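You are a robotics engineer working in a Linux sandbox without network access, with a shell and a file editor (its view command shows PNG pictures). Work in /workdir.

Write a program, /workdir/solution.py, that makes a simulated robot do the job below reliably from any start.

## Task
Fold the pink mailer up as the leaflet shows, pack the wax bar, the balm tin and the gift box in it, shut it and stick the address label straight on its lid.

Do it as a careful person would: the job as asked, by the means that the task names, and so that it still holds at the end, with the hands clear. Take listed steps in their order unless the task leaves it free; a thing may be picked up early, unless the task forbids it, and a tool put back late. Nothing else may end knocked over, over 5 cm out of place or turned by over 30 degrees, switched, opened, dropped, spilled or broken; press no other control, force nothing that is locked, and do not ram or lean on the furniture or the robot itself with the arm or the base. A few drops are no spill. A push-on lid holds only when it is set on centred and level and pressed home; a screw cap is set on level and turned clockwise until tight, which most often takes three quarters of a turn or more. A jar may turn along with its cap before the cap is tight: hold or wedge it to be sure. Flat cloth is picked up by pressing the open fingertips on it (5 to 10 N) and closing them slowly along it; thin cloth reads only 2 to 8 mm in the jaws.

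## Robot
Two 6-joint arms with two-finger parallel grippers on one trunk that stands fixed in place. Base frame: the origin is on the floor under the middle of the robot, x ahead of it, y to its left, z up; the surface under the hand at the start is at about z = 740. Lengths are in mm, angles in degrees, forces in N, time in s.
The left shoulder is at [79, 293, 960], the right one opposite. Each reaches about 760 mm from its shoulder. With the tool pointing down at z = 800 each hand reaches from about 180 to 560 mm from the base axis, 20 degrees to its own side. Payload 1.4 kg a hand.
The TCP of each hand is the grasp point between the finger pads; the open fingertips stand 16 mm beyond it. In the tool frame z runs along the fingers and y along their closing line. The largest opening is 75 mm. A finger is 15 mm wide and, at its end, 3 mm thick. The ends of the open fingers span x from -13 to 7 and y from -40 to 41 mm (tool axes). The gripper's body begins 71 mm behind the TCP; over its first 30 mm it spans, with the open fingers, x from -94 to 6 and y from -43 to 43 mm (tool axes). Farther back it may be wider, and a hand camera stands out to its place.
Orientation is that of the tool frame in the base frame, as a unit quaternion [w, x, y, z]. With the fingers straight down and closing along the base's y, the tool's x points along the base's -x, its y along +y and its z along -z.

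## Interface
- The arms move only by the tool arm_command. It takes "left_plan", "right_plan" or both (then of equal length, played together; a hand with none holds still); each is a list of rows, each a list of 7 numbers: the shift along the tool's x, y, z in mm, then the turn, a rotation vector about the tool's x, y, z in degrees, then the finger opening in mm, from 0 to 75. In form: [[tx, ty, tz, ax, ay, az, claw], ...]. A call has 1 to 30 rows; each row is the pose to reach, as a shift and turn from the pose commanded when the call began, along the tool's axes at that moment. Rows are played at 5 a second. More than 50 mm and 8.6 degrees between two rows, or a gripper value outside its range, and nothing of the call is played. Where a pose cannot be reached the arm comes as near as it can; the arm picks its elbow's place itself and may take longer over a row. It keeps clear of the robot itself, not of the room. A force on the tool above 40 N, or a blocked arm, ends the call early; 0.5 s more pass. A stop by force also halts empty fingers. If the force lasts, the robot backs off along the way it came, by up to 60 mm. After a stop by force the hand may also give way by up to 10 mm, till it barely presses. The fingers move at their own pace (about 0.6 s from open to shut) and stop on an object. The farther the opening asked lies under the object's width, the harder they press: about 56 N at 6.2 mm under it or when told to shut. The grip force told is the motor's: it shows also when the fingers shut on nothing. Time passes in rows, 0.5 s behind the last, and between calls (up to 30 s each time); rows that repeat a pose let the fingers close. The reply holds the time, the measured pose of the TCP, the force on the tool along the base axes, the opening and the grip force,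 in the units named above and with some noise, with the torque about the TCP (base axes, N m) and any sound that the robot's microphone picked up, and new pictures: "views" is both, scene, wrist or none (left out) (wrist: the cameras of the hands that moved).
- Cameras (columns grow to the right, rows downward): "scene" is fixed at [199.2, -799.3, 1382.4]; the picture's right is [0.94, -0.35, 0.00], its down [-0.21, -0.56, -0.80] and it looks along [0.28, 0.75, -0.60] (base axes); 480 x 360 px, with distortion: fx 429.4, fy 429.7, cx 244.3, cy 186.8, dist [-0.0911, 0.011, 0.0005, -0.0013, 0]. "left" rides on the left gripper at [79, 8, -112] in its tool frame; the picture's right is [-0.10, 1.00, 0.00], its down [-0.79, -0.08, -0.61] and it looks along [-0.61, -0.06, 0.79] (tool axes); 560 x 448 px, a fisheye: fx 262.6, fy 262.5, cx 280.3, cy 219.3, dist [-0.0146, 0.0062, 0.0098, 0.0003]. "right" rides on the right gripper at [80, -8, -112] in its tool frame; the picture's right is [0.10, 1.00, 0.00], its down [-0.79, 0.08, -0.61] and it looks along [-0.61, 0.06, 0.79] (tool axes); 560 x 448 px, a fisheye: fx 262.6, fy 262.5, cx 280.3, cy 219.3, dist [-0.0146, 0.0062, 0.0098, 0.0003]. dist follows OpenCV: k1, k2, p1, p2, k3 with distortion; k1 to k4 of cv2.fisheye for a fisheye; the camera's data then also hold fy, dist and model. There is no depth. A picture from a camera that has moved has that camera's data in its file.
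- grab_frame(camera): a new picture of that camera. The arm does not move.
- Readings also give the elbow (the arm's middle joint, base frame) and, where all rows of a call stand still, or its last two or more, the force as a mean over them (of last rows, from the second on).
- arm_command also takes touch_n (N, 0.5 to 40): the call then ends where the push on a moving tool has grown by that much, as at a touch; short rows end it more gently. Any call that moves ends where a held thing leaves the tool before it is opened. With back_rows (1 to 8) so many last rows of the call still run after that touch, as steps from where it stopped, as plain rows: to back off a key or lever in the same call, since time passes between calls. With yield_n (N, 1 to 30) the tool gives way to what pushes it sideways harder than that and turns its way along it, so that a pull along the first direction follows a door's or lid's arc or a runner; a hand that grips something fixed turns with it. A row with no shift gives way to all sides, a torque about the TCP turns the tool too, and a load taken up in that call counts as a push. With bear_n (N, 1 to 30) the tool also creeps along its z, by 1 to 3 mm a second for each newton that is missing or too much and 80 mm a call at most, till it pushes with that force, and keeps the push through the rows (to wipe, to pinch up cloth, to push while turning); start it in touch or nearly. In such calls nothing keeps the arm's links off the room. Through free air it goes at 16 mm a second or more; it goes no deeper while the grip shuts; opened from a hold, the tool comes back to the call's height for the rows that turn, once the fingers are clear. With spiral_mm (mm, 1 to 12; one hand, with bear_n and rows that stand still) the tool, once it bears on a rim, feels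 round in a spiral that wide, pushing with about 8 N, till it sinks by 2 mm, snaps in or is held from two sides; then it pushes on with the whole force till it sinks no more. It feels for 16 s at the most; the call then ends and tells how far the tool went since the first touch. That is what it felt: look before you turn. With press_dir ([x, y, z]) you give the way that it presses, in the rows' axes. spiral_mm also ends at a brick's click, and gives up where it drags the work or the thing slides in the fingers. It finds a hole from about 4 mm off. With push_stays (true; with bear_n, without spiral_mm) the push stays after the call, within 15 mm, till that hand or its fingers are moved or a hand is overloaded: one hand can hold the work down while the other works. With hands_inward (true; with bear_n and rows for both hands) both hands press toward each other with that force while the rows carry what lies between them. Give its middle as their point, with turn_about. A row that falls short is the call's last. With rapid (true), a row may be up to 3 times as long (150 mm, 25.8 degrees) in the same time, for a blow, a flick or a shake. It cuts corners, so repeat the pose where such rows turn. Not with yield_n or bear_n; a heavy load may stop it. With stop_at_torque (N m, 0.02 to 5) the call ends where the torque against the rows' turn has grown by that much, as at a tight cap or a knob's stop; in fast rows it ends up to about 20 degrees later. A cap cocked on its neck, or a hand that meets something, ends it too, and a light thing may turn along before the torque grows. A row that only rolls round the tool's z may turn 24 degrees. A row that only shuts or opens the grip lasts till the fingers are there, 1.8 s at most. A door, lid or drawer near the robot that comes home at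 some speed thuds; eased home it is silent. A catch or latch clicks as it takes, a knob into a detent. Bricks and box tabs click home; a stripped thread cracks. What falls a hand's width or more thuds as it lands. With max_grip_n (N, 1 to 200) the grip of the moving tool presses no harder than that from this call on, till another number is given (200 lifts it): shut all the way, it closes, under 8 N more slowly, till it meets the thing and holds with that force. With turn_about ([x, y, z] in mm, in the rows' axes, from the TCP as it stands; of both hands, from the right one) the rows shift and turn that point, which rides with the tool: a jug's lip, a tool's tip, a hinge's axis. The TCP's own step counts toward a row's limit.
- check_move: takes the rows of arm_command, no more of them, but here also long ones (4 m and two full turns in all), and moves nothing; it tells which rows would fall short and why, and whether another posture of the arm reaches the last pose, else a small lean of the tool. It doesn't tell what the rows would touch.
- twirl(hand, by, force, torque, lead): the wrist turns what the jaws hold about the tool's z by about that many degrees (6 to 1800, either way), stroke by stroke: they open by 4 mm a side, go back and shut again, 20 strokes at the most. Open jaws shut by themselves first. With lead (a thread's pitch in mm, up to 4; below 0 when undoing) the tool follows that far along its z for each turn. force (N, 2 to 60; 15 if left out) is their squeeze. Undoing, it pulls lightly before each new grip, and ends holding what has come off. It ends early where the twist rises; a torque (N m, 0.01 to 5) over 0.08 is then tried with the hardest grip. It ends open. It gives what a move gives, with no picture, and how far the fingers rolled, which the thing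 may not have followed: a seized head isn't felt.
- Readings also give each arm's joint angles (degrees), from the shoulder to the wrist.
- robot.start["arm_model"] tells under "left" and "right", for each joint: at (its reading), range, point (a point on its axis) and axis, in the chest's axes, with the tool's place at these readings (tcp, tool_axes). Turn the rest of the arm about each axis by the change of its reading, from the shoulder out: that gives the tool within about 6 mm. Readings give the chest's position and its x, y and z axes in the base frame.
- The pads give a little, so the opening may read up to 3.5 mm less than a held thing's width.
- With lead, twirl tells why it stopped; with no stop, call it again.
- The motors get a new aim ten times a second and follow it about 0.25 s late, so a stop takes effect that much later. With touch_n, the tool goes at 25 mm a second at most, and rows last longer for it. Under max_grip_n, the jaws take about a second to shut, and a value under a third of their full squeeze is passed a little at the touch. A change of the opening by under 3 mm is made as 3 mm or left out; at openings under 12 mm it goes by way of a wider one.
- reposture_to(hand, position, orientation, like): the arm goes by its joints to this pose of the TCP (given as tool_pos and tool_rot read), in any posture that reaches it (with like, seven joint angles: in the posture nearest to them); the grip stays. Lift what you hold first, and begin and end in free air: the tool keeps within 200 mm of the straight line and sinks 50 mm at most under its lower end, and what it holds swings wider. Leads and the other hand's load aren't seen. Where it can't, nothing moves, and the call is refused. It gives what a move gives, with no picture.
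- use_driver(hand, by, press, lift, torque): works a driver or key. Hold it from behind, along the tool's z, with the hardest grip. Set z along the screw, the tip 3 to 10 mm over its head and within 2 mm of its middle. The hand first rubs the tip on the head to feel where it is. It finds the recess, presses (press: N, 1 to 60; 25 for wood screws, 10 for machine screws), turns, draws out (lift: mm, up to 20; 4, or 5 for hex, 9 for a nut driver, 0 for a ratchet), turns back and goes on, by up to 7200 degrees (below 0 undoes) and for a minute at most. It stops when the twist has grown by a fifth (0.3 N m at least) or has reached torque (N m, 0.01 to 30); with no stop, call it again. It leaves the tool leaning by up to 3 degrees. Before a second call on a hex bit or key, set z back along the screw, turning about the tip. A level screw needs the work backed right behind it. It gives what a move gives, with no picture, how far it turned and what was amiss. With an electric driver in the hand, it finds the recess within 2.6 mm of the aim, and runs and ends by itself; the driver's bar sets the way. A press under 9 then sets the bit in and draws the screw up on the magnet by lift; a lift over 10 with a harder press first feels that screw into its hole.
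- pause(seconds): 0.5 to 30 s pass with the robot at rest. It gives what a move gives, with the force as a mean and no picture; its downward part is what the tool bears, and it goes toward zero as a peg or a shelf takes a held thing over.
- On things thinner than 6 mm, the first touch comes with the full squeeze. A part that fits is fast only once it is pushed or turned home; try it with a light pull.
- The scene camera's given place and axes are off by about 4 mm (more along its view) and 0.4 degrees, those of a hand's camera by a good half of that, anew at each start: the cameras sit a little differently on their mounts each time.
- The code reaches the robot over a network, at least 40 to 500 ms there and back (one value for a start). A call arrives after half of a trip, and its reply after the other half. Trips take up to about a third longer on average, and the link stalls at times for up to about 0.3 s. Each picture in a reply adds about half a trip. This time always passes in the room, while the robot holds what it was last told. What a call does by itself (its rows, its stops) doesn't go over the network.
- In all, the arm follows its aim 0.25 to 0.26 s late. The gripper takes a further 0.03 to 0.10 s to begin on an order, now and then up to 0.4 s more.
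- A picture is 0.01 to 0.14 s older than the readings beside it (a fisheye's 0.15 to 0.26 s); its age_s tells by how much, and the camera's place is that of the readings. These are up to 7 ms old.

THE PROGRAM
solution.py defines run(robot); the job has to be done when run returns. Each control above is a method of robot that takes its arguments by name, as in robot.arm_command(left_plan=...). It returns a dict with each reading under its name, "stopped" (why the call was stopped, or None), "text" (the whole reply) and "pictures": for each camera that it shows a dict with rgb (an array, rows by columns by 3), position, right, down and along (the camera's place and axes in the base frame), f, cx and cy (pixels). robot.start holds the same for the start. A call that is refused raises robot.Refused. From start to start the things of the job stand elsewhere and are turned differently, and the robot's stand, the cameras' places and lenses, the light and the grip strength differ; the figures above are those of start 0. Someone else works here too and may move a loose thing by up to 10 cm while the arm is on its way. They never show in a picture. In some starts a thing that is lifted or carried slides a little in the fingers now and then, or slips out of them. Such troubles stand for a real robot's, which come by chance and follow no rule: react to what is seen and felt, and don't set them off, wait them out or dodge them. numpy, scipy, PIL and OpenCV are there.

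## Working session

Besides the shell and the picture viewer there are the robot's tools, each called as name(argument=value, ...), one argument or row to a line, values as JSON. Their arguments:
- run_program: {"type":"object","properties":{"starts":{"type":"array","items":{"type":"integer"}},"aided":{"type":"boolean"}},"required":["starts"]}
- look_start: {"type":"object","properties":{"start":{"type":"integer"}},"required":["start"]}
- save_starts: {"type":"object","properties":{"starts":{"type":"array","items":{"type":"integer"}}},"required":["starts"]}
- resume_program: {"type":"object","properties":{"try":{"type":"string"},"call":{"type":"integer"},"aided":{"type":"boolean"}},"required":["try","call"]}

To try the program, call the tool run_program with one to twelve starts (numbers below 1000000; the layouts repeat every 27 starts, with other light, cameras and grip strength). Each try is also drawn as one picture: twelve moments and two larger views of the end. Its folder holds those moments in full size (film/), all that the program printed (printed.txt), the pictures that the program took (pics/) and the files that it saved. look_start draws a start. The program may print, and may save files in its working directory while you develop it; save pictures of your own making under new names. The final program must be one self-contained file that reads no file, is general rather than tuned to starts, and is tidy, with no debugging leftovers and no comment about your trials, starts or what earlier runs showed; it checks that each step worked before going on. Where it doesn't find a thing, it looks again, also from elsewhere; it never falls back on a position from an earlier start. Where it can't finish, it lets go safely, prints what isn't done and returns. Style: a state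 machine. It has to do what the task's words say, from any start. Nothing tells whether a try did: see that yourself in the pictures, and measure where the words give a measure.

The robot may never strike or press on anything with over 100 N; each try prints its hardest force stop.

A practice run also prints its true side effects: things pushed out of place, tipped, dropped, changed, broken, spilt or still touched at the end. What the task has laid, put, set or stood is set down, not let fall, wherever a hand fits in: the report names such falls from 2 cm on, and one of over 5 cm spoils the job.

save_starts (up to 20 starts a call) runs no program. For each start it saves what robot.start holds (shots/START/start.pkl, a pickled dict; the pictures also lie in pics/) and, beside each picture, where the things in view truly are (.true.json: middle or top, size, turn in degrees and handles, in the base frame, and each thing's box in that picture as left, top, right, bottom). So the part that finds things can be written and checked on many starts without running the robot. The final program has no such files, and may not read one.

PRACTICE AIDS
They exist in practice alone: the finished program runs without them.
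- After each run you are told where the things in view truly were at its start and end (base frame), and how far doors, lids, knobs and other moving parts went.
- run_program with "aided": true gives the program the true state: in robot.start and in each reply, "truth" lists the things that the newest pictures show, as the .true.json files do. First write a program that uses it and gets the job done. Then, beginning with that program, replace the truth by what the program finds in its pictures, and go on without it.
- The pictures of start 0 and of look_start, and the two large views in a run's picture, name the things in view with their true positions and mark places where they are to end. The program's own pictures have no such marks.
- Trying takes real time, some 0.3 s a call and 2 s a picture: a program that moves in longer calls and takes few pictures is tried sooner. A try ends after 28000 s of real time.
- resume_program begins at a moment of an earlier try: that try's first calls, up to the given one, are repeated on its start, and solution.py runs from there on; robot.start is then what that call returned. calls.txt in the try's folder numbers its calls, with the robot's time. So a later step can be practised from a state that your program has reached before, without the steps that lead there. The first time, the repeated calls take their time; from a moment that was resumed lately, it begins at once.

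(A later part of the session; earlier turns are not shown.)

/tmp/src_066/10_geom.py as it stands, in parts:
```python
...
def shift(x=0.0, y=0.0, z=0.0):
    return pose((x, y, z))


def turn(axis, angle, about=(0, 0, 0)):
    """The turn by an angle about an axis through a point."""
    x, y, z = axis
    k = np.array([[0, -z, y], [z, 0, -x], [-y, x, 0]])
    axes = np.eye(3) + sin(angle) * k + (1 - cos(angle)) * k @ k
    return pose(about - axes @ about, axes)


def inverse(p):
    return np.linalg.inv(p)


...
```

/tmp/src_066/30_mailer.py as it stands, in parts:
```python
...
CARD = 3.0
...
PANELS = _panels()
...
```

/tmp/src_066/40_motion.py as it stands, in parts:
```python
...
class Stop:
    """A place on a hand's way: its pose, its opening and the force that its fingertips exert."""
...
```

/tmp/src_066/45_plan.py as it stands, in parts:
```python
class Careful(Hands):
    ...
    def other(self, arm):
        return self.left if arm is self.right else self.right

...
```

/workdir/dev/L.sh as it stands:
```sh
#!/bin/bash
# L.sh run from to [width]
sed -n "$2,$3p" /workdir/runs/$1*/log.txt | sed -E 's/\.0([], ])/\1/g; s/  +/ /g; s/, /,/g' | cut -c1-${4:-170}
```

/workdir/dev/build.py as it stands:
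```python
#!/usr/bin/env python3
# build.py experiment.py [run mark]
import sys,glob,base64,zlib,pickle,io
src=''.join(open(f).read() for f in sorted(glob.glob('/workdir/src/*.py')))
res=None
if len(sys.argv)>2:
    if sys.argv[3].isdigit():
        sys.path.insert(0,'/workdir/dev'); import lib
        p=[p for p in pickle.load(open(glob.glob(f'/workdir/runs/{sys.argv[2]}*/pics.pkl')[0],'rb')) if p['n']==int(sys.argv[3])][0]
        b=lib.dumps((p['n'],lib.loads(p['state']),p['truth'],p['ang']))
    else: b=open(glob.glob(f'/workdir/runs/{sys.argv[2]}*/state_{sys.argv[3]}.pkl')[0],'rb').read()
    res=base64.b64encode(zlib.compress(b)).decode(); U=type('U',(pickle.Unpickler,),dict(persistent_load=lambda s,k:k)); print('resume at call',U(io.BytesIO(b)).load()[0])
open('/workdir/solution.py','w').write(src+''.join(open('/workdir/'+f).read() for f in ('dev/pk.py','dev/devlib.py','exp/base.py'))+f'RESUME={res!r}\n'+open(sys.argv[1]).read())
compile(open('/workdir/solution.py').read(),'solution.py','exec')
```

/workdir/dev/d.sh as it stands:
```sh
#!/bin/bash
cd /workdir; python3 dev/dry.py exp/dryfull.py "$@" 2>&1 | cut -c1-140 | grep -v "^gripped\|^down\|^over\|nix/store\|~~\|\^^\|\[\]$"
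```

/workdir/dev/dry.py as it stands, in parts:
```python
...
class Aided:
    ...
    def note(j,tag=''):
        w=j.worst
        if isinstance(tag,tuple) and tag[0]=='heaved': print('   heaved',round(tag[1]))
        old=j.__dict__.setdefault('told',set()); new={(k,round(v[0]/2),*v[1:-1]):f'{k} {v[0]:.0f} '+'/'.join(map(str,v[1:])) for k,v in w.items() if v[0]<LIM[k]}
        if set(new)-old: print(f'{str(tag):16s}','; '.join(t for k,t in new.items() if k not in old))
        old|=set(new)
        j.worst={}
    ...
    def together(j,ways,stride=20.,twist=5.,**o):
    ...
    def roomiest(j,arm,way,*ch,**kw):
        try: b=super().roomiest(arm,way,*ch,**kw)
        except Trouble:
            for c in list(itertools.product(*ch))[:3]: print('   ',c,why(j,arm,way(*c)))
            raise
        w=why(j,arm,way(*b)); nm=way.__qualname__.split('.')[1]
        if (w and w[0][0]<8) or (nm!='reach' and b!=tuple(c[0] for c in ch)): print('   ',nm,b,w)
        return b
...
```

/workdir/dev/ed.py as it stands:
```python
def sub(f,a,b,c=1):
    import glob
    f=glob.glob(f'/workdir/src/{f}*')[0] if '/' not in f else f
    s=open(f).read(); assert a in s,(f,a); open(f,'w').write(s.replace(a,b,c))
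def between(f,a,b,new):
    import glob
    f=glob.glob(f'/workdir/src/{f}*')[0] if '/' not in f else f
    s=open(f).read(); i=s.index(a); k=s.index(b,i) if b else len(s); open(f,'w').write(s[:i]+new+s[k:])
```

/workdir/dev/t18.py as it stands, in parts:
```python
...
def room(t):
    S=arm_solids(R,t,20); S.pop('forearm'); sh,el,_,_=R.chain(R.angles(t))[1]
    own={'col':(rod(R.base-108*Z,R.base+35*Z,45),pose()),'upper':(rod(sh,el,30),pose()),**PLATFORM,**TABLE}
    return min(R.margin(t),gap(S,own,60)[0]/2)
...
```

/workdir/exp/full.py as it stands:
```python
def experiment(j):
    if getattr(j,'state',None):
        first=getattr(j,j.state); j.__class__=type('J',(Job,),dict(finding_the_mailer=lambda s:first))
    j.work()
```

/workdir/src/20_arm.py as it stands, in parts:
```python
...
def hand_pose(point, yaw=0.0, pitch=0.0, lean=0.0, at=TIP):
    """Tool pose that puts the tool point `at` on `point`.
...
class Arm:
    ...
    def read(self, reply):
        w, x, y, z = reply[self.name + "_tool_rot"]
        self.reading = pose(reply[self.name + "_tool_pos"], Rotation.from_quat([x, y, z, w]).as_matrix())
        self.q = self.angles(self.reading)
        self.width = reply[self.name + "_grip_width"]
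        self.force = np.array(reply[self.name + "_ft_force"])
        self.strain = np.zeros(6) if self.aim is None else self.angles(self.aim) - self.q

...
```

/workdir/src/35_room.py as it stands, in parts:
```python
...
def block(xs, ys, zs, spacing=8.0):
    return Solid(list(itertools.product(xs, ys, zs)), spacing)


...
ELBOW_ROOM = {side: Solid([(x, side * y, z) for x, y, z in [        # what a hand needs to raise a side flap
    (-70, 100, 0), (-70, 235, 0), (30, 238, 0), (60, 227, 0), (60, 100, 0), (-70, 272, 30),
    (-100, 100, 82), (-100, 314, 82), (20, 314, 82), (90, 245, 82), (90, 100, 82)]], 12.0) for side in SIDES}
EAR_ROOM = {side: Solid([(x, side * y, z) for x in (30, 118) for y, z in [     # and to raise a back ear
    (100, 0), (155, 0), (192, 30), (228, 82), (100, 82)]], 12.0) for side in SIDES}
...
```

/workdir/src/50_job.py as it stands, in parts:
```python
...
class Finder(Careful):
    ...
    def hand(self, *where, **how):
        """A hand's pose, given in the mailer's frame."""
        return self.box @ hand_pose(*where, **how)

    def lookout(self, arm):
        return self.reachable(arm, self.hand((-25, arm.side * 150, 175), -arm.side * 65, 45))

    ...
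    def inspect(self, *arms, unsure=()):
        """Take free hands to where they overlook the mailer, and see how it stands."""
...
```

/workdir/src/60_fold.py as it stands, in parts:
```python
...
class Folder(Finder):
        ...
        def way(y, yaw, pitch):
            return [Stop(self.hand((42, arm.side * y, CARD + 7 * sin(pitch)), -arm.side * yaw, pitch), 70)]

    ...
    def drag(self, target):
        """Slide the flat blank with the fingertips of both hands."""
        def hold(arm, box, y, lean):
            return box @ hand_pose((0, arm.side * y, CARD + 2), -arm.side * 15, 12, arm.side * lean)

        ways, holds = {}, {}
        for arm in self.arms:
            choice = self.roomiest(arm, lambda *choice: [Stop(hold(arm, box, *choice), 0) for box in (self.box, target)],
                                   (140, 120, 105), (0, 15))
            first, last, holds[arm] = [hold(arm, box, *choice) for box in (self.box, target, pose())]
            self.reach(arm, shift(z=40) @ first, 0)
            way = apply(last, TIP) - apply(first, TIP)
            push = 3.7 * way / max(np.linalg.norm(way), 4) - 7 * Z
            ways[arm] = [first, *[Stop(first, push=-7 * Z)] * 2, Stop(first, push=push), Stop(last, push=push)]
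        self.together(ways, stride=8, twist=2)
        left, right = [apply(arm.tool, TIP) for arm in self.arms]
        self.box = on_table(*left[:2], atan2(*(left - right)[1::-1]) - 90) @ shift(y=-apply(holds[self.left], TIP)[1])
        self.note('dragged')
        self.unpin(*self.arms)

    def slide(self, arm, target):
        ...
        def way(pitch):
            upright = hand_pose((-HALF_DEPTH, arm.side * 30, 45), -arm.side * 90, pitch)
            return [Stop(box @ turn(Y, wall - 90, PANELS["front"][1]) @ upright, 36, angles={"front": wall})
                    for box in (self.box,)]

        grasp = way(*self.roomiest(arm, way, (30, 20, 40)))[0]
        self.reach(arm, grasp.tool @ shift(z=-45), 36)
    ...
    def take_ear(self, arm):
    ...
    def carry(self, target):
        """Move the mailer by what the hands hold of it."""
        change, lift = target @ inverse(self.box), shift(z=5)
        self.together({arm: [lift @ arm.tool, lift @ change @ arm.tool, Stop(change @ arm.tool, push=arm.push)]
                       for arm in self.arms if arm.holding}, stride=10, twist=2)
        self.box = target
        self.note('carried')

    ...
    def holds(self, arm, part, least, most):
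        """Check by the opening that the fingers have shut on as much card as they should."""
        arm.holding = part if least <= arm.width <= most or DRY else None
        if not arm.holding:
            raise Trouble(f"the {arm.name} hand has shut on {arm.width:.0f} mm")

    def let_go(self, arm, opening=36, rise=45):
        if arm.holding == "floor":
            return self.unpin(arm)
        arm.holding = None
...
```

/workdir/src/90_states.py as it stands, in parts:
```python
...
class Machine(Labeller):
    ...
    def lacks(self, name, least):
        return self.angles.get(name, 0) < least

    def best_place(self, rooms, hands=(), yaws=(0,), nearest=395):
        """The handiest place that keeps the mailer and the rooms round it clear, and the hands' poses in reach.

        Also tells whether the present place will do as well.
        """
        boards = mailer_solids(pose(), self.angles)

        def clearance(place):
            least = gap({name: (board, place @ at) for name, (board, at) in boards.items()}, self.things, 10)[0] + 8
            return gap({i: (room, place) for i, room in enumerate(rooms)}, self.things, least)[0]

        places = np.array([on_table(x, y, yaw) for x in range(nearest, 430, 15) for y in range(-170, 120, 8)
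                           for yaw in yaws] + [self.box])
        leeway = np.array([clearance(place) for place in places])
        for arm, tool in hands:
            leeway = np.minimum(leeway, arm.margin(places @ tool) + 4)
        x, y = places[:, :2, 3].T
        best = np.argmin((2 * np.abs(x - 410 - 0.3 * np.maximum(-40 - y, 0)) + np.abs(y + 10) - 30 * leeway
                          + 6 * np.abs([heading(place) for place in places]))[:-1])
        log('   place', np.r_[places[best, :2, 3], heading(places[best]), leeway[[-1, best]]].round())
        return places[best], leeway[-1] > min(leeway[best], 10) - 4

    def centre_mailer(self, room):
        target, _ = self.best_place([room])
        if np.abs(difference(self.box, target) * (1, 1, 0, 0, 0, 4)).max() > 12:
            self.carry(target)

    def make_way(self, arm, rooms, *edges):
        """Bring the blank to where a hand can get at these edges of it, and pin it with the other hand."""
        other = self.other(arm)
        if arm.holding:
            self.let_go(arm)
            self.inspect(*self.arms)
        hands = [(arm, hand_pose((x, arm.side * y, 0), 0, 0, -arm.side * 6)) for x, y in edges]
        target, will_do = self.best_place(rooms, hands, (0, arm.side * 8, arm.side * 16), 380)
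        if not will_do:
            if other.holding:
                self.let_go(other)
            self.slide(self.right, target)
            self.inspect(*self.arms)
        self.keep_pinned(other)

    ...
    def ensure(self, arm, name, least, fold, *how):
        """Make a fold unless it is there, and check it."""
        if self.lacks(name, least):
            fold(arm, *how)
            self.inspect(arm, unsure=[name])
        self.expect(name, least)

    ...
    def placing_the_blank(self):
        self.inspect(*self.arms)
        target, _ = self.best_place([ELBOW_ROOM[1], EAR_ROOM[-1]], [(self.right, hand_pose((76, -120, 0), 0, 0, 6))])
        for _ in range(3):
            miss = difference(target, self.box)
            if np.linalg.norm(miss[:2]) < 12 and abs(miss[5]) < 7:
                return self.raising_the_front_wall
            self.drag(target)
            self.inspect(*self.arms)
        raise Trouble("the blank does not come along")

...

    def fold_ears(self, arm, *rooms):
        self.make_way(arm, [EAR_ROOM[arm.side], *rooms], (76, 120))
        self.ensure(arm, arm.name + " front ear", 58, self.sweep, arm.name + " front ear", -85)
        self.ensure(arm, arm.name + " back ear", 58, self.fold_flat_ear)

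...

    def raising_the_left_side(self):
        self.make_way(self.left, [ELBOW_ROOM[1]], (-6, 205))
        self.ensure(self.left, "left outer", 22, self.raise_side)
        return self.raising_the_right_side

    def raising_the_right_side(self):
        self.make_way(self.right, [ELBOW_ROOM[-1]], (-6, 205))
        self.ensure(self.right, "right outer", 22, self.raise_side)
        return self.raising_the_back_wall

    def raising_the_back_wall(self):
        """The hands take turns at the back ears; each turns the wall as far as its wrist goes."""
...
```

```bash
cd /workdir && cat > /tmp/e.py <<'EOF'
exec(open('/workdir/dev/ed.py').read())
sub('90','self.best_place([ELBOW_ROOM[1], EAR_ROOM[-1]]','self.best_place(EAR_ROOM.values()')
sub('90','0.3 * np.maximum(-40 - y, 0)','0.3 * np.maximum(-60 - y, 0)')
sub('90','''        if not arm.holding:
            self.take_ear(arm)
        if other.holding == "ear":
            self.centre_mailer(block((-70, 70), (-235, 235), (50, 110)))
        if other.holding:
            self.let_go(other)''','''        if not arm.holding:
            self.take_ear(arm)
        if other.holding:
            self.centre_mailer(block((-70, 70), (-245, 245), (50, 110)))
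            self.let_go(other)''')
sub('90','''        self.ensure(self.right, "right outer", 22, self.raise_side)
''','''        self.ensure(self.right, "right outer", 22, self.raise_side)
        self.let_go(self.left)
        self.inspect(self.left)
''')
between('60','        change, lift = target','        self.note(\'carried\')','''        change, lift, self.box = target @ inverse(self.box), shift(z=5), target
        self.together({arm: [lift @ arm.tool, lift @ change @ arm.tool, Stop(change @ arm.tool, push=arm.push)]
                       if arm.holding else [arm.goal, self.lookout(arm), self.lookout(arm)]
                       for arm in self.arms}, stride=10, twist=2)
''')
sub('60','''        def hold(arm, box, y, lean):
            return box @ hand_pose((0, arm.side * y, CARD + 2), -arm.side * 15, 12, arm.side * lean)''','''        def hold(arm, box, yaw, y, lean):
            return box @ hand_pose((0, arm.side * y, CARD + 2), -arm.side * yaw, 12, arm.side * lean)''')
sub('60','''                                   (140, 120, 105), (0, 15))''','''                                   (15, 45, 70), (140, 120, 105), (0, 15))''')
sub('60','''            return [Stop(box @ turn(Y, wall - 90, PANELS["front"][1]) @ upright, 36, angles={"front": wall})
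                    for box in (self.box,)]

        grasp = way(*self.roomiest(arm, way, (30, 20, 40)))[0]''','''            return [Stop(self.box @ turn(Y, wall - 90, PANELS["front"][1]) @ upright, 36, angles={"front": wall})]

        grasp, = way(*self.roomiest(arm, way, (30, 20, 40)))''')
EOF
python3 /tmp/e.py; python3 dev/build.py exp/full.py; cat > dev/dd.sh <<'EOF'
#!/bin/bash
/workdir/dev/d.sh "$@" | grep -v "^astride" | sed -E 's/ +/ /g; s/\. /,/g; s/\.\]/]/; s/ place //' | tr -d '\n' | sed 's/=====/\n/g'
EOF
chmod +x dev/dd.sh; STOP=leaning_the_lid_back dev/dd.sh 0 4 6 9 12 14
```

```text
 0[410,-74,0,13,11][410,-74,0,11,11][395,-90,0,14,18][425,-98,0,-9,5] SLIDE[410,-10,0,-35,18] SLIDE heaved 47[410,-10,0,18,18] heaved 88[410,-10,0,18,18]
 4[ 425,-114,0,14,18]('toe', -0.3, 7.5) joint 3 r/2/1[ 425,-114,0,18,18][ 380,-114,0,-10,18] SLIDE[ 425,-162,0,-6,18] SLIDE[410,-26,0,-11,18] SLIDE heaved 47[410,-10,0,18,18] heaved 88[410,-10,0,18,18]
 6 reach (0, 0, 0) [(-3, 'joint', 5, 5)]seen joint 2 r/5/swing[ 425,-114,0,18,18]('toe', -0.3, 7.5) joint 3 r/2/1[ 425,-114,0,18,18][ 380,-114,0,-10,18] SLIDE[ 425,-154,8,-5,18] SLIDE[410,-26,0,-32,18] SLIDE heaved 47[410,-10,0,18,18] heaved 88[410,-10,0,18,18]
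 9[410,78,0,6,18][410,78,0,18,18][410,62,0,18,18][380,46,16,-6,16] SLIDE('toe', -0.1, 7.5) joint 0 l/2/2; room -13 camera/platform/l/1half up joint -2 l/2/0; room -13 camera/platform/l/1left outer room 1 camera/platform/l/2[410,94,-16,-32,18] SLIDE heaved 41[410,94,0,18,18] heaved 88[410,46,0,18,18]
 12[410,-82,0,18,18][410,-82,0,18,18][395,-82,0,16,18][ 425,-130,0,-5,18] SLIDE[410,-10,0,-23,18] SLIDE heaved 47[410,-10,0,18,18] heaved 88[410,-10,0,18,18]
 14[410,-10,0,18,18][410,-10,0,18,18][410,-10,0,18,18][410,-26,0,9,18][410,70,0,-23,18] SLIDE heaved 32[410,6,0,18,18] heaved 88[410,-10,0,18,18]
```

```bash
cd /workdir && cat > /tmp/e.py <<'EOF'
exec(open('/workdir/dev/ed.py').read())
sub('90','''    def make_way(self, arm, rooms, *edges):
        """Bring the blank to where a hand can get at these edges of it, and pin it with the other hand."""''','''    def make_way(self, arm, room, nearest, *works):
        """Bring the blank to where a hand can work (at x, y, pitch, lean), and pin it with the other hand."""''')
sub('90','''hand_pose((x, arm.side * y, 0), 0, 0, -arm.side * 6)) for x, y in edges]
        target, will_do = self.best_place(rooms, hands, (0, arm.side * 8, arm.side * 16), 380)''','''hand_pose((x, arm.side * y, 0), 0, pitch, -arm.side * lean)) for x, y, pitch, lean in works]
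        target, will_do = self.best_place([room[arm.side]], hands, (0, arm.side * 8, arm.side * 16), nearest)''')
sub('90','''    def fold_ears(self, arm, *rooms):
        self.make_way(arm, [EAR_ROOM[arm.side], *rooms], (76, 120))''','''    def fold_ears(self, arm):
        self.make_way(arm, EAR_ROOM, 380, (76, 120, 0, 6))''')
between('90','    def raising_the_left_side','        self.let_go(self.left)\n        self.inspect(self.left)','''    def fold_side(self, arm):
        if self.lacks(arm.name + " outer", 22):
            self.make_way(arm, ELBOW_ROOM, 410, (-6, 205, 0, 6), (0, 205, 35, 45))
        self.ensure(arm, arm.name + " outer", 22, self.raise_side)

    def raising_the_left_side(self):
        self.fold_side(self.left)
        return self.raising_the_right_side

    def raising_the_right_side(self):
        self.fold_side(self.right)
''')
sub('90','''[(self.right, hand_pose((76, -120, 0), 0, 0, 6))])''','''[(self.right, hand_pose((76, -120, 0), 0, 0, 6)),
                                                        (self.right, hand_pose((-97, -50, 20), 90, 35, -35))])''')
EOF
python3 /tmp/e.py; python3 dev/build.py exp/full.py; STOP=raising_the_back_wall dev/dd.sh 4 9
```

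```text
 4[ 425,-106,0,14,9][ 425,-114,0,12,18][ 380,-114,0,-10,18] SLIDE[ 425,-162,0,-6,18] SLIDE[410,-26,0,-11,18] SLIDE
 9[410,78,0,6,18][410,78,0,18,18][410,62,0,18,18][410,54,16,-6,12] SLIDE[425,110,-16,-34,18] SLIDE
```

run_program(
  starts=[0,4,8,17],
  aided=true,
)

```text
start 0: the program ran to its end; ended at 72 s after 43 calls; force stops 0; side effects: none; picture: runs/067_start0/film.png
truly, at the start (base frame, mm): pink mailer middle [362.0, -96.0, 741.0], turned -73.0 degrees; wax bar middle [435.0, 245.0, 753.0], turned -79.0 degrees; pink mailer inside top [366.0, -95.0, 743.0], turned -73.0 degrees; balm tin middle [350.0, 224.0, 753.0], turned -68.0 degrees; gift box middle [521.0, 266.0, 753.0], turned -72.0 degrees; address label middle [431.0, -420.0, 815.0], turned -54.0 degrees; pink mailer left inner wall middle [303.0, 92.0, 741.0], turned to 0.0 degrees (shut 90.0, open 0.0); order tray middle [435.0, 245.0, 744.0], turned -76.0 degrees; pink mailer left wall top middle [313.0, 58.0, 741.0], turned to 0.0 degrees (shut 90.0, open 0.0); pink mailer front wall middle [277.0, -123.0, 741.0], turned to 0.0 degrees (shut 90.0, open 0.0); pink mailer left back ear middle [411.0, 40.0, 741.0], turned to 0.0 degrees (shut 90.0, open 0.0); pink mailer left outer wall middle [324.0, 24.0, 741.0], turned to -0.0 degrees (shut 90.0, open 0.0); pink mailer right front ear middle [313.0, -232.0, 741.0], turned to -0.0 degrees (shut 90.0, open 0.0); pink mailer right outer wall middle [400.0, -216.0, 741.0], turned to -0.0 degrees (shut 90.0, open 0.0); pink mailer left lid wing middle [499.0, 58.0, 741.0], turned to 0.0 degrees (shut 90.0, open 0.0); pink mailer right wall top middle [410.0, -251.0, 741.0], turned to 0.0 degrees (shut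 90.0, open 0.0)
truly, at the end (base frame, mm): pink mailer middle [362.0, -96.0, 741.0], turned -73.0 degrees; wax bar middle [435.0, 245.0, 753.0], turned -79.0 degrees; pink mailer inside top [366.0, -95.0, 743.0], turned -73.0 degrees; balm tin middle [350.0, 224.0, 753.0], turned -68.0 degrees; gift box middle [521.0, 266.0, 753.0], turned -72.0 degrees; address label middle [431.0, -420.0, 815.0], turned -54.0 degrees; pink mailer left wall top middle [313.0, 58.0, 741.0], turned to 0.0 degrees (shut 90.0, open 0.0); pink mailer left outer wall middle [324.0, 24.0, 741.0], turned to -0.0 degrees (shut 90.0, open 0.0); pink mailer right wall top middle [410.0, -251.0, 741.0], turned to 0.0 degrees (shut 90.0, open 0.0); pink mailer left inner wall middle [303.0, 92.0, 741.0], turned to 0.0 degrees (shut 90.0, open 0.0); pink mailer right inner wall middle [421.0, -284.0, 741.0], turned to 0.0 degrees (shut 90.0, open 0.0); pink mailer right outer wall middle [400.0, -216.0, 741.0], turned to -0.0 degrees (shut 90.0, open 0.0); pink mailer left front ear middle [244.0, -13.0, 741.0], turned to -0.0 degrees (shut 90.0, open 0.0); pink mailer right front ear middle [313.0, -232.0, 741.0], turned to -0.0 degrees (shut 90.0, open 0.0); pink mailer left back ear middle [411.0, 40.0, 741.0], turned to 0.0 degrees (shut 90.0, open 0.0); label feeder middle [461.0, -397.0, 777.0], turned -54.0 degrees
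truly, parts that move: pink mailer left inner wall turns from 90 (shut) to 0 (open) degrees: 0 at the start, 0 to 0 on the way, 0 at the end; pink mailer left wall top turns from 90 (shut) to 0 (open) degrees: 0 at the start, 0 to 0 on the way, 0 at the end; pink mailer front wall turns from 90 (shut) to 0 (open) degrees: 0 at the start, 0 to 0 on the way, 0 at the end; pink mailer left back ear turns from 90 (shut) to 0 (open) degrees: 0 at the start, 0 to 0 on the way, 0 at the end; pink mailer left outer wall turns from 90 (shut) to 0 (open) degrees: -0 at the start, -0 to -0 on the way, -0 at the end; pink mailer right front ear turns from 90 (shut) to 0 (open) degrees: -0 at the start, -0 to -0 on the way, -0 at the end; pink mailer right outer wall turns from 90 (shut) to 0 (open) degrees: -0 at the start, -0 to -0 on the way, -0 at the end; pink mailer left lid wing turns from 90 (shut) to 0 (open) degrees: 0 at the start, 0 to 0 on the way, 0 at the end

start 4: the program ran to its end; ended at 78 s after 43 calls; force stops 0; side effects: none; picture: runs/067_start4/film.png
truly, at the start (base frame, mm): pink mailer middle [452.0, -150.0, 741.0], turned -86.0 degrees; wax bar middle [523.0, 169.0, 753.0], turned -98.0 degrees; pink mailer inside top [456.0, -150.0, 743.0], turned -86.0 degrees; balm tin middle [436.0, 177.0, 753.0], turned -87.0 degrees; gift box middle [611.0, 162.0, 753.0], turned -91.0 degrees; address label middle [502.0, -453.0, 815.0], turned -115.0 degrees; pink mailer front wall middle [364.0, -156.0, 741.0], turned to 0.0 degrees (shut 90.0, open 0.0); pink mailer right front ear middle [372.0, -271.0, 741.0], turned to -0.0 degrees (shut 90.0, open 0.0); pink mailer right outer wall middle [460.0, -276.0, 741.0], turned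 to -0.0 degrees (shut 90.0, open 0.0); pink mailer left front ear middle [358.0, -41.0, 741.0], turned to -0.0 degrees (shut 90.0, open 0.0); pink mailer right wall top middle [462.0, -312.0, 741.0], turned to 0.0 degrees (shut 90.0, open 0.0); pink mailer left outer wall middle [444.0, -25.0, 741.0], turned to -0.0 degrees (shut 90.0, open 0.0); pink mailer right inner wall middle [464.0, -347.0, 741.0], turned to 0.0 degrees (shut 90.0, open 0.0); pink mailer back wall middle [541.0, -145.0, 741.0], turned to -0.0 degrees (shut 90.0, open 0.0); pink mailer right back ear middle [547.0, -260.0, 741.0], turned to 0.0 degrees (shut 90.0, open 0.0); pink mailer left wall top middle [442.0, 11.0, 741.0], turned to 0.0 degrees (shut 90.0, open 0.0)
truly, at the end (base frame, mm): pink mailer middle [455.0, -159.0, 741.0], turned -86.0 degrees; wax bar middle [523.0, 169.0, 753.0], turned -98.0 degrees; pink mailer inside top [459.0, -159.0, 743.0], turned -86.0 degrees; balm tin middle [436.0, 177.0, 753.0], turned -87.0 degrees; gift box middle [611.0, 162.0, 753.0], turned -91.0 degrees; address label middle [502.0, -453.0, 815.0], turned -115.0 degrees; pink mailer left wall top middle [445.0, 3.0, 742.0], turned to -0.0 degrees (shut 90.0, open 0.0); pink mailer left inner wall middle [443.0, 38.0, 742.0], turned to -0.0 degrees (shut 90.0, open 0.0); pink mailer right wall top middle [465.0, -321.0, 742.0], turned to -0.0 degrees (shut 90.0, open 0.0); pink mailer right outer wall middle [463.0, -285.0, 742.0], turned to 0.0 degrees (shut 90.0, open 0.0); pink mailer left outer wall middle [447.0, -33.0, 742.0], turned to 0.0 degrees (shut 90.0, open 0.0); pink mailer right front ear middle [375.0, -279.0, 742.0], turned to 0.0 degrees (shut 90.0, open 0.0); pink mailer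 right inner wall middle [467.0, -356.0, 742.0], turned to -0.0 degrees (shut 90.0, open 0.0); pink mailer left front ear middle [360.0, -50.0, 742.0], turned to 0.0 degrees (shut 90.0, open 0.0); pink mailer left back ear middle [535.0, -39.0, 742.0], turned to 0.0 degrees (shut 90.0, open 0.0); pink mailer right back ear middle [549.0, -268.0, 742.0], turned to 0.0 degrees (shut 90.0, open 0.0)
truly, parts that move: pink mailer front wall turns from 90 (shut) to 0 (open) degrees: 0 at the start, 0 to 0 on the way, 0 at the end; pink mailer right front ear turns from 90 (shut) to 0 (open) degrees: -0 at the start, -0 to -0 on the way, 0 at the end; pink mailer right outer wall turns from 90 (shut) to 0 (open) degrees: -0 at the start, -0 to -0 on the way, 0 at the end; pink mailer left front ear turns from 90 (shut) to 0 (open) degrees: -0 at the start, -0 to -0 on the way, 0 at the end; pink mailer right wall top turns from 90 (shut) to 0 (open) degrees: 0 at the start, 0 to 0 on the way, -0 at the end; pink mailer left outer wall turns from 90 (shut) to 0 (open) degrees: -0 at the start, -0 to -0 on the way, 0 at the end; pink mailer right inner wall turns from 90 (shut) to 0 (open) degrees: 0 at the start, 0 to 0 on the way, -0 at the end; pink mailer back wall turns from 90 (shut) to 0 (open) degrees: -0 at the start, -0 to -0 on the way, -0 at the end

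start 8: the program ran to its end; ended at 74 s after 43 calls; force stops 0; side effects: none; picture: runs/067_start8/film.png
truly, at the start (base frame, mm): pink mailer middle [363.0, 31.0, 741.0], turned -66.0 degrees; wax bar middle [401.0, 344.0, 753.0], turned -106.0 degrees; pink mailer inside top [366.0, 33.0, 743.0], turned -66.0 degrees; balm tin middle [315.0, 364.0, 753.0], turned -95.0 degrees; gift box middle [486.0, 325.0, 753.0], turned -99.0 degrees; address label middle [377.0, -346.0, 815.0], turned -80.0 degrees; pink mailer front wall middle [282.0, -5.0, 741.0], turned to 0.0 degrees (shut 90.0, open 0.0); pink mailer right front ear middle [331.0, -110.0, 741.0], turned to -0.0 degrees (shut 90.0, open 0.0); pink mailer left inner wall middle [281.0, 211.0, 741.0], turned to 0.0 degrees (shut 90.0, open 0.0); pink mailer left wall top middle [296.0, 179.0, 741.0], turned to 0.0 degrees (shut 90.0, open 0.0); pink mailer right outer wall middle [415.0, -83.0, 741.0], turned to -0.0 degrees (shut 90.0, open 0.0); pink mailer left outer wall middle [310.0, 146.0, 741.0], turned to -0.0 degrees (shut 90.0, open 0.0); pink mailer left front ear middle [235.0, 100.0, 741.0], turned to -0.0 degrees (shut 90.0, open 0.0); pink mailer left back ear middle [395.0, 172.0, 741.0], turned to 0.0 degrees (shut 90.0, open 0.0); pink mailer right wall top middle [430.0, -116.0, 741.0], turned to 0.0 degrees (shut 90.0, open 0.0); order tray middle [401.0, 344.0, 744.0], turned -103.0 degrees
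truly, at the end (base frame, mm): pink mailer middle [363.0, 31.0, 741.0], turned -66.0 degrees; wax bar middle [401.0, 344.0, 753.0], turned -106.0 degrees; pink mailer inside top [366.0, 33.0, 743.0], turned -66.0 degrees; balm tin middle [315.0, 364.0, 753.0], turned -95.0 degrees; gift box middle [486.0, 325.0, 753.0], turned -99.0 degrees; address label middle [377.0, -346.0, 815.0], turned -80.0 degrees; pink mailer right wall top middle [430.0, -116.0, 741.0], turned to 0.0 degrees (shut 90.0, open 0.0); pink mailer right outer wall middle [415.0, -83.0, 741.0], turned to -0.0 degrees (shut 90.0, open 0.0); pink mailer right inner wall middle [444.0, -148.0, 741.0], turned to 0.0 degrees (shut 90.0, open 0.0); pink mailer right front ear middle [331.0, -110.0, 741.0], turned to -0.0 degrees (shut 90.0, open 0.0); pink mailer left wall top middle [296.0, 179.0, 741.0], turned to 0.0 degrees (shut 90.0, open 0.0); pink mailer left outer wall middle [310.0, 146.0, 741.0], turned to -0.0 degrees (shut 90.0, open 0.0); pink mailer left inner wall middle [281.0, 211.0, 741.0], turned to 0.0 degrees (shut 90.0, open 0.0); pink mailer left front ear middle [235.0, 100.0, 741.0], turned to -0.0 degrees (shut 90.0, open 0.0); pink mailer right back ear middle [490.0, -37.0, 741.0], turned to 0.0 degrees (shut 90.0, open 0.0); pink mailer left back ear middle [395.0, 172.0, 741.0], turned to 0.0 degrees (shut 90.0, open 0.0)
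truly, parts that move: pink mailer front wall turns from 90 (shut) to 0 (open) degrees: 0 at the start, 0 to 0 on the way, 0 at the end; pink mailer right front ear turns from 90 (shut) to 0 (open) degrees: -0 at the start, -0 to -0 on the way, -0 at the end; pink mailer left inner wall turns from 90 (shut) to 0 (open) degrees: 0 at the start, 0 to 0 on the way, 0 at the end; pink mailer left wall top turns from 90 (shut) to 0 (open) degrees: 0 at the start, 0 to 0 on the way, 0 at the end; pink mailer right outer wall turns from 90 (shut) to 0 (open) degrees: -0 at the start, -0 to -0 on the way, -0 at the end; pink mailer left outer wall turns from 90 (shut) to 0 (open) degrees: -0 at the start, -0 to -0 on the way, -0 at the end; pink mailer left front ear turns from 90 (shut) to 0 (open) degrees: -0 at the start, -0 to -0 on the way, -0 at the end; pink mailer left back ear turns from 90 (shut) to 0 (open) degrees: 0 at the start, 0 to 0 on the way, 0 at the end

start 17: the program ran to its end; ended at 81 s after 43 calls; force stops 0; side effects: none; picture: runs/067_start17/film.png
truly, at the start (base frame, mm): pink mailer middle [418.0, 46.0, 741.0], turned -76.0 degrees; wax bar middle [534.0, 371.0, 753.0], turned -95.0 degrees; pink mailer inside top [421.0, 47.0, 743.0], turned -76.0 degrees; balm tin middle [446.0, 373.0, 753.0], turned -84.0 degrees; gift box middle [622.0, 368.0, 753.0], turned -88.0 degrees; address label middle [515.0, -244.0, 815.0], turned -120.0 degrees; label feeder middle [548.0, -263.0, 777.0], turned -120.0 degrees; pink mailer right inner wall middle [464.0, -146.0, 741.0], turned to 0.0 degrees (shut 90.0, open 0.0); pink mailer right front ear middle [359.0, -87.0, 741.0], turned to -0.0 degrees (shut 90.0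, open 0.0); pink mailer right wall top middle [456.0, -112.0, 741.0], turned to 0.0 degrees (shut 90.0, open 0.0); orange t-shirt middle [661.0, -469.0, 770.0], its own corners (two of the hem, then the upper outer ends) [[673.0, -501.0, 749.0], [679.0, -475.0, 741.0], [748.0, -411.0, 741.0], [562.0, -496.0, 742.0]], the middle of its top edge [645.0, -426.0, 742.0], 22% lying open; pink mailer right outer wall middle [447.0, -77.0, 741.0], turned to -0.0 degrees (shut 90.0, open 0.0); order tray middle [534.0, 371.0, 744.0], turned -92.0 degrees; pink mailer left inner wall middle [371.0, 237.0, 741.0], turned to 0.0 degrees (shut 90.0, open 0.0)
truly, at the end (base frame, mm): pink mailer middle [418.0, 46.0, 741.0], turned -76.0 degrees; wax bar middle [534.0, 371.0, 753.0], turned -95.0 degrees; pink mailer inside top [421.0, 47.0, 743.0], turned -76.0 degrees; balm tin middle [446.0, 373.0, 753.0], turned -84.0 degrees; gift box middle [622.0, 368.0, 753.0], turned -88.0 degrees; address label middle [515.0, -244.0, 815.0], turned -120.0 degrees; pink mailer left wall top middle [380.0, 203.0, 741.0], turned to 0.0 degrees (shut 90.0, open 0.0); pink mailer left inner wall middle [371.0, 237.0, 741.0], turned to 0.0 degrees (shut 90.0, open 0.0); pink mailer left outer wall middle [388.0, 168.0, 741.0], turned to -0.0 degrees (shut 90.0, open 0.0); pink mailer right wall top middle [456.0, -112.0, 741.0], turned to 0.0 degrees (shut 90.0, open 0.0); pink mailer right outer wall middle [447.0, -77.0, 741.0], turned to -0.0 degrees (shut 90.0, open 0.0); pink mailer right front ear middle [359.0, -87.0, 741.0], turned to -0.0 degrees (shut 90.0, open 0.0); pink mailer right inner wall middle [464.0, -146.0, 741.0], turned to 0.0 degrees (shut 90.0, open 0.0); pink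 mailer left front ear middle [305.0, 137.0, 741.0], turned to -0.0 degrees (shut 90.0, open 0.0); pink mailer left back ear middle [476.0, 178.0, 741.0], turned to 0.0 degrees (shut 90.0, open 0.0); pink mailer right back ear middle [530.0, -46.0, 741.0], turned to 0.0 degrees (shut 90.0, open 0.0)
truly, parts that move: pink mailer right inner wall turns from 90 (shut) to 0 (open) degrees: 0 at the start, 0 to 0 on the way, 0 at the end; pink mailer right front ear turns from 90 (shut) to 0 (open) degrees: -0 at the start, -0 to -0 on the way, -0 at the end; pink mailer right wall top turns from 90 (shut) to 0 (open) degrees: 0 at the start, 0 to 0 on the way, 0 at the end; pink mailer right outer wall turns from 90 (shut) to 0 (open) degrees: -0 at the start, -0 to -0 on the way, -0 at the end; pink mailer left inner wall turns from 90 (shut) to 0 (open) degrees: 0 at the start, 0 to 0 on the way, 0 at the end; pink mailer front wall turns from 90 (shut) to 0 (open) degrees: 0 at the start, 0 to 0 on the way, 0 at the end; pink mailer right back ear turns from 90 (shut) to 0 (open) degrees: 0 at the start, 0 to 0 on the way, 0 at the end; pink mailer left front ear turns from 90 (shut) to 0 (open) degrees: -0 at the start, -0 to -0 on the way, -0 at the end
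```

```bash
cd /workdir && tail -n 9 runs/067_start0/log.txt | cut -c1-200; dev/L.sh 067_start4 1 14; cat runs/067_start4/calls.txt | sed -n 1,43p | cut -c1-60 | tr '\n' ';' | cut -c1-1500
```

```text
  File "solution.py", line 858, in fit
    self.refine(reach)
  File "solution.py", line 848, in refine
    np.ravel([np.repeat((1.0, 0.25), 3) * (1 + 2 * sight.view.arm.holding) for sight in self.sights])]
TypeError: unsupported operand type(s) for *: 'int' and 'NoneType'

!! CRASH
== mark end 43 t 70.2
real 86.58 cpu 5.38 pics 22
blank [ 458. -152. 740.] 0 0.64
 File "solution.py",line 858,in fit
 self.refine(reach)
 File "solution.py",line 848,in refine
 np.ravel([np.repeat((1,0.25),3) * (1 + 2 * sight.view.arm.holding) for sight in self.sights])]
TypeError: unsupported operand type(s) for *: 'int' and 'NoneType'

!! CRASH
== mark end 43 t 76.4
real 98.98 cpu 5.59 pics 22
1 1.0 s reposture_to;2 2.4 s reposture_to;3 2.5 s grab_frame;4 2.7 s grab_frame;5 2.9 s grab_frame;6 7.7 s arm_command;7 7.8 s grab_frame;8 11.3 s arm_command;9 11.4 s grab_frame;10 14.9 s arm_command;11 15.1 s grab_frame;12 19.0 s arm_command;13 19.1 s grab_frame;14 21.4 s arm_command;15 21.5 s grab_frame;16 25.2 s arm_command;17 25.4 s grab_frame;18 28.3 s arm_command;19 28.4 s grab_frame;20 32.1 s arm_command;21 32.3 s grab_frame;22 34.8 s arm_command;23 39.4 s arm_command;24 39.5 s grab_frame;25 43.1 s arm_command;26 43.2 s grab_frame;27 46.7 s arm_command;28 46.8 s grab_frame;29 51.0 s arm_command;30 51.1 s grab_frame;31 57.0 s arm_command;32 57.1 s grab_frame;33 62.5 s arm_command;34 62.6 s grab_frame;35 65.9 s arm_command;36 66.0 s grab_frame;37 69.7 s arm_command;38 69.8 s grab_frame;39 72.0 s arm_command;40 76.4 s arm_command;41 76.5 s grab_frame;42 77.1 s grab_frame;43 78.2 s grab_frame;
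```

```bash
cd /workdir && sed -i 's/(1 + 2 \* sight.view.arm.holding)/(3 if sight.view.arm.holding else 1)/' src/37_track.py && grep -n "holding" src/*.py | grep -v "^src/90\|^src/60" | cut -c1-150; cat dev/mock.py | head -50 | cut -c1-220; python3 dev/build.py exp/full.py
```

```text
src/20_arm.py:53:        self.holding = None              # the part by which the hand keeps the mailer in place
src/37_track.py:161:                       np.ravel([np.repeat((1.0, 0.25), 3) * (3 if sight.view.arm.holding else 1) for sight in self.sights])]
src/80_close.py:109:        arm.holding = "floor"
# a perfect arm with recorded pictures: shakes out slips of the pen
import runpy,pickle,numpy as np,os,sys
from scipy.spatial.transform import Rotation as R
os.chdir('/tmp'); g=runpy.run_path('/workdir/solution.py'); P=pickle.load(open('/workdir/runs/053_start5/pics.pkl','rb'))
class Robot:
    class Refused(Exception): pass
    start=pickle.load(open('/workdir/shots/5/start.pkl','rb')); r=dict(start,text='',stopped=None,pictures={})
    Q={c:[p for p in P[:18]+P[20:22]*2+P[18:] if p['cam']==c] for c in('left','right')}
    def reposture_to(s,hand,position,orientation,like): s.r.update({hand+'_tool_pos':position,hand+'_tool_rot':orientation}); return dict(s.r)
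    def arm_command(s,**k): return dict(s.r)
    pause=arm_command
    def grab_frame(s,camera):
        if camera=='scene': return dict(s.r,pictures={'scene':s.start['pictures']['scene']})
        p=s.Q[camera].pop(0)
        for a in g['loads'](p['state'])['_arms']: s.r.update({a['name']+'_tool_pos':a['reading'][:3,3],a['name']+'_tool_rot':np.roll(R.from_matrix(a['reading'][:3,:3]).as_quat(),1),a['name']+'_grip_width':a['width']})
        return dict(s.r,pictures={camera:p['pic']},truth=list(p['truth'].values()))
g['Arm'].FLEX=np.zeros(6); g['run'](Robot())
```

run_program(
  starts=[0,4,17],
  aided=true,
)

```text
start 0: the program ran to its end; ended at 313 s after 137 calls; force stops 0; side effects: none; picture: runs/068_start0/film.png
truly, at the start (base frame, mm): pink mailer middle [362.0, -96.0, 741.0], turned -73.0 degrees; wax bar middle [435.0, 245.0, 753.0], turned -79.0 degrees; pink mailer inside top [366.0, -95.0, 743.0], turned -73.0 degrees; balm tin middle [350.0, 224.0, 753.0], turned -68.0 degrees; gift box middle [521.0, 266.0, 753.0], turned -72.0 degrees; address label middle [431.0, -420.0, 815.0], turned -54.0 degrees; pink mailer left inner wall middle [303.0, 92.0, 741.0], turned to 0.0 degrees (shut 90.0, open 0.0); order tray middle [435.0, 245.0, 744.0], turned -76.0 degrees; pink mailer left wall top middle [313.0, 58.0, 741.0], turned to 0.0 degrees (shut 90.0, open 0.0); pink mailer front wall middle [277.0, -123.0, 741.0], turned to 0.0 degrees (shut 90.0, open 0.0); pink mailer left back ear middle [411.0, 40.0, 741.0], turned to 0.0 degrees (shut 90.0, open 0.0); pink mailer left outer wall middle [324.0, 24.0, 741.0], turned to -0.0 degrees (shut 90.0, open 0.0); pink mailer right front ear middle [313.0, -232.0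, 741.0], turned to -0.0 degrees (shut 90.0, open 0.0); pink mailer right outer wall middle [400.0, -216.0, 741.0], turned to -0.0 degrees (shut 90.0, open 0.0); pink mailer left lid wing middle [499.0, 58.0, 741.0], turned to 0.0 degrees (shut 90.0, open 0.0); pink mailer right wall top middle [410.0, -251.0, 741.0], turned to 0.0 degrees (shut 90.0, open 0.0)
truly, at the end (base frame, mm): pink mailer middle [417.0, -67.0, 742.0], turned -86.0 degrees; wax bar middle [435.0, 245.0, 753.0], turned -79.0 degrees; pink mailer inside top [421.0, -67.0, 743.0], turned -86.0 degrees; balm tin middle [350.0, 225.0, 753.0], turned -68.0 degrees; gift box middle [521.0, 266.0, 753.0], turned -72.0 degrees; address label middle [431.0, -420.0, 815.0], turned -54.0 degrees; pink mailer left back ear middle [498.0, 53.0, 742.0], turned to 0.7 degrees (shut 90.0, open 0.0); pink mailer left outer wall middle [409.0, 59.0, 742.0], turned to 0.5 degrees (shut 90.0, open 0.0); pink mailer right front ear middle [373.0, -164.0, 781.0], turned to 80.2 degrees (shut 90.0, open 0.0); pink mailer right outer wall middle [425.0, -193.0, 742.0], turned to 0.2 degrees (shut 90.0, open 0.0); pink mailer right back ear middle [512.0, -175.0, 751.0], turned to 21.2 degrees (shut 90.0, open 0.0); pink mailer back wall middle [506.0, -62.0, 742.0], turned to -0.0 degrees (shut 90.0, open 0.0); pink mailer right wall top middle [427.0, -229.0, 742.0], turned to 0.1 degrees (shut 90.0, open 0.0); pink mailer left wall top middle [407.0, 95.0, 742.0], turned to 0.2 degrees (shut 90.0, open 0.0); pink mailer left front ear middle [338.0, 43.0, 769.0], turned to 0.0 degrees (shut 90.0, open 0.0); pink mailer right inner wall middle [429.0, -264.0, 742.0], turned to -0.0 degrees (shut 90.0, open 0.0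)
truly, parts that move: pink mailer left inner wall turns from 90 (shut) to 0 (open) degrees: 0 at the start, 0 to 0 on the way, -0 at the end; pink mailer left wall top turns from 90 (shut) to 0 (open) degrees: 0 at the start, 0 to 0.2 on the way, 0.2 at the end; pink mailer front wall turns from 90 (shut) to 0 (open) degrees: 0 at the start, 0 to 121.1 on the way, 60.2 at the end; pink mailer left back ear turns from 90 (shut) to 0 (open) degrees: 0 at the start, 0 to 0.7 on the way, 0.7 at the end; pink mailer left outer wall turns from 90 (shut) to 0 (open) degrees: -0 at the start, -0 to 1.3 on the way, 0.5 at the end; pink mailer right front ear turns from 90 (shut) to 0 (open) degrees: -0 at the start, -0 to 138.2 on the way, 80.2 at the end; pink mailer right outer wall turns from 90 (shut) to 0 (open) degrees: -0 at the start, -0.1 to 0.2 on the way, 0.2 at the end; pink mailer left lid wing turns from 90 (shut) to 0 (open) degrees: 0 at the start, 0 to 0 on the way, 0 at the end

start 4: the program ran to its end; ended at 242 s after 132 calls; force stops 0; side effects: none; picture: runs/068_start4/film.png
truly, at the start (base frame, mm): pink mailer middle [452.0, -150.0, 741.0], turned -86.0 degrees; wax bar middle [523.0, 169.0, 753.0], turned -98.0 degrees; pink mailer inside top [456.0, -150.0, 743.0], turned -86.0 degrees; balm tin middle [436.0, 177.0, 753.0], turned -87.0 degrees; gift box middle [611.0, 162.0, 753.0], turned -91.0 degrees; address label middle [502.0, -453.0, 815.0], turned -115.0 degrees; pink mailer front wall middle [364.0, -156.0, 741.0], turned to 0.0 degrees (shut 90.0, open 0.0); pink mailer right front ear middle [372.0, -271.0, 741.0], turned to -0.0 degrees (shut 90.0, open 0.0); pink mailer right outer wall middle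 [460.0, -276.0, 741.0], turned to -0.0 degrees (shut 90.0, open 0.0); pink mailer left front ear middle [358.0, -41.0, 741.0], turned to -0.0 degrees (shut 90.0, open 0.0); pink mailer right wall top middle [462.0, -312.0, 741.0], turned to 0.0 degrees (shut 90.0, open 0.0); pink mailer left outer wall middle [444.0, -25.0, 741.0], turned to -0.0 degrees (shut 90.0, open 0.0); pink mailer right inner wall middle [464.0, -347.0, 741.0], turned to 0.0 degrees (shut 90.0, open 0.0); pink mailer back wall middle [541.0, -145.0, 741.0], turned to -0.0 degrees (shut 90.0, open 0.0); pink mailer right back ear middle [547.0, -260.0, 741.0], turned to 0.0 degrees (shut 90.0, open 0.0); pink mailer left wall top middle [442.0, 11.0, 741.0], turned to 0.0 degrees (shut 90.0, open 0.0)
truly, at the end (base frame, mm): pink mailer middle [472.0, -164.0, 741.0], turned -87.0 degrees; wax bar middle [523.0, 169.0, 753.0], turned -98.0 degrees; pink mailer inside top [476.0, -163.0, 743.0], turned -87.0 degrees; balm tin middle [436.0, 177.0, 753.0], turned -87.0 degrees; gift box middle [611.0, 162.0, 753.0], turned -91.0 degrees; address label middle [502.0, -453.0, 815.0], turned -115.0 degrees; pink mailer left wall top middle [464.0, -2.0, 742.0], turned to 0.0 degrees (shut 90.0, open 0.0); pink mailer left inner wall middle [462.0, 33.0, 742.0], turned to 0.0 degrees (shut 90.0, open 0.0); pink mailer right wall top middle [480.0, -325.0, 742.0], turned to 0.0 degrees (shut 90.0, open 0.0); pink mailer left outer wall middle [465.0, -38.0, 742.0], turned to 0.0 degrees (shut 90.0, open 0.0); pink mailer right outer wall middle [478.0, -289.0, 742.0], turned to 0.0 degrees (shut 90.0, open 0.0); pink mailer right inner wall middle [481.0, -360.0, 742.0], turned to 0.0 degrees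 (shut 90.0, open 0.0); pink mailer right front ear middle [390.0, -283.0, 742.0], turned to 0.0 degrees (shut 90.0, open 0.0); pink mailer left front ear middle [378.0, -53.0, 742.0], turned to 0.0 degrees (shut 90.0, open 0.0); pink mailer left back ear middle [553.0, -44.0, 742.0], turned to 0.0 degrees (shut 90.0, open 0.0); pink mailer right back ear middle [565.0, -274.0, 742.0], turned to 0.0 degrees (shut 90.0, open 0.0)
truly, parts that move: pink mailer front wall turns from 90 (shut) to 0 (open) degrees: 0 at the start, 0 to 0 on the way, 0 at the end; pink mailer right front ear turns from 90 (shut) to 0 (open) degrees: -0 at the start, -0 to -0 on the way, 0 at the end; pink mailer right outer wall turns from 90 (shut) to 0 (open) degrees: -0 at the start, -0 to -0 on the way, 0 at the end; pink mailer left front ear turns from 90 (shut) to 0 (open) degrees: -0 at the start, -0 to -0 on the way, 0 at the end; pink mailer right wall top turns from 90 (shut) to 0 (open) degrees: 0 at the start, 0 to 0 on the way, 0 at the end; pink mailer left outer wall turns from 90 (shut) to 0 (open) degrees: -0 at the start, -0 to -0 on the way, 0 at the end; pink mailer right inner wall turns from 90 (shut) to 0 (open) degrees: 0 at the start, 0 to 0 on the way, 0 at the end; pink mailer back wall turns from 90 (shut) to 0 (open) degrees: -0 at the start, -0 to -0 on the way, -0 at the end

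start 17: the program ran to its end; ended at 347 s after 146 calls; force stops 0; side effects: none; picture: runs/068_start17/film.png
truly, at the start (base frame, mm): pink mailer middle [418.0, 46.0, 741.0], turned -76.0 degrees; wax bar middle [534.0, 371.0, 753.0], turned -95.0 degrees; pink mailer inside top [421.0, 47.0, 743.0], turned -76.0 degrees; balm tin middle [446.0, 373.0, 753.0], turned -84.0 degrees; gift box middle [622.0, 368.0, 753.0], turned -88.0 degrees; address label middle [515.0, -244.0, 815.0], turned -120.0 degrees; label feeder middle [548.0, -263.0, 777.0], turned -120.0 degrees; pink mailer right inner wall middle [464.0, -146.0, 741.0], turned to 0.0 degrees (shut 90.0, open 0.0); pink mailer right front ear middle [359.0, -87.0, 741.0], turned to -0.0 degrees (shut 90.0, open 0.0); pink mailer right wall top middle [456.0, -112.0, 741.0], turned to 0.0 degrees (shut 90.0, open 0.0); orange t-shirt middle [661.0, -469.0, 770.0], its own corners (two of the hem, then the upper outer ends) [[673.0, -501.0, 749.0], [679.0, -475.0, 741.0], [748.0, -411.0, 741.0], [562.0, -496.0, 742.0]], the middle of its top edge [645.0, -426.0, 742.0], 22% lying open; pink mailer right outer wall middle [447.0, -77.0, 741.0], turned to -0.0 degrees (shut 90.0, open 0.0); order tray middle [534.0, 371.0, 744.0], turned -92.0 degrees; pink mailer left inner wall middle [371.0, 237.0, 741.0], turned to 0.0 degrees (shut 90.0, open 0.0)
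truly, at the end (base frame, mm): pink mailer middle [389.0, 62.0, 742.0], turned -90.0 degrees; wax bar middle [534.0, 371.0, 753.0], turned -95.0 degrees; pink mailer inside top [393.0, 62.0, 743.0], turned -90.0 degrees; balm tin middle [446.0, 373.0, 753.0], turned -84.0 degrees; gift box middle [622.0, 368.0, 753.0], turned -88.0 degrees; address label middle [515.0, -244.0, 815.0], turned -120.0 degrees; pink mailer left back ear middle [478.0, 177.0, 742.0], turned to 0.5 degrees (shut 90.0, open 0.0); pink mailer left outer wall middle [390.0, 188.0, 742.0], turned to 0.5 degrees (shut 90.0, open 0.0); pink mailer right front ear middle [341.0, -31.0, 780.0], turned to 82.5 degrees (shut 90.0, open 0.0); pink mailer right back ear middle [476.0, -50.0, 754.0], turned to 30.9 degrees (shut 90.0, open 0.0); pink mailer right outer wall middle [388.0, -64.0, 742.0], turned to 0.1 degrees (shut 90.0, open 0.0); pink mailer back wall middle [478.0, 62.0, 742.0], turned to -0.1 degrees (shut 90.0, open 0.0); pink mailer right wall top middle [388.0, -100.0, 742.0], turned to 0.0 degrees (shut 90.0, open 0.0); pink mailer left wall top middle [390.0, 224.0, 742.0], turned to 0.1 degrees (shut 90.0, open 0.0); pink mailer left front ear middle [320.0, 178.0, 770.0], turned to 0.0 degrees (shut 90.0, open 0.0); pink mailer front wall middle [319.0, 63.0, 770.0], turned to 64.2 degrees (shut 90.0, open 0.0)
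truly, parts that move: pink mailer right inner wall turns from 90 (shut) to 0 (open) degrees: 0 at the start, -0.1 to 0 on the way, -0.1 at the end; pink mailer right front ear turns from 90 (shut) to 0 (open) degrees: -0 at the start, -0 to 141.3 on the way, 82.5 at the end; pink mailer right wall top turns from 90 (shut) to 0 (open) degrees: 0 at the start, 0 to 0.1 on the way, 0 at the end; pink mailer right outer wall turns from 90 (shut) to 0 (open) degrees: -0 at the start, -0 to 0.1 on the way, 0.1 at the end; pink mailer left inner wall turns from 90 (shut) to 0 (open) degrees: 0 at the start, 0 to 0 on the way, -0 at the end; pink mailer front wall turns from 90 (shut) to 0 (open) degrees: 0 at the start, 0 to 123.4 on the way, 64.2 at the end; pink mailer right back ear turns from 90 (shut) to 0 (open) degrees: 0 at the start, 0 to 51.2 on the way, 30.9 at the end; pink mailer left front ear turns from 90 (shut) to 0 (open) degrees: -0 at the start, -0 to -0 on the way, 0 at the end
```

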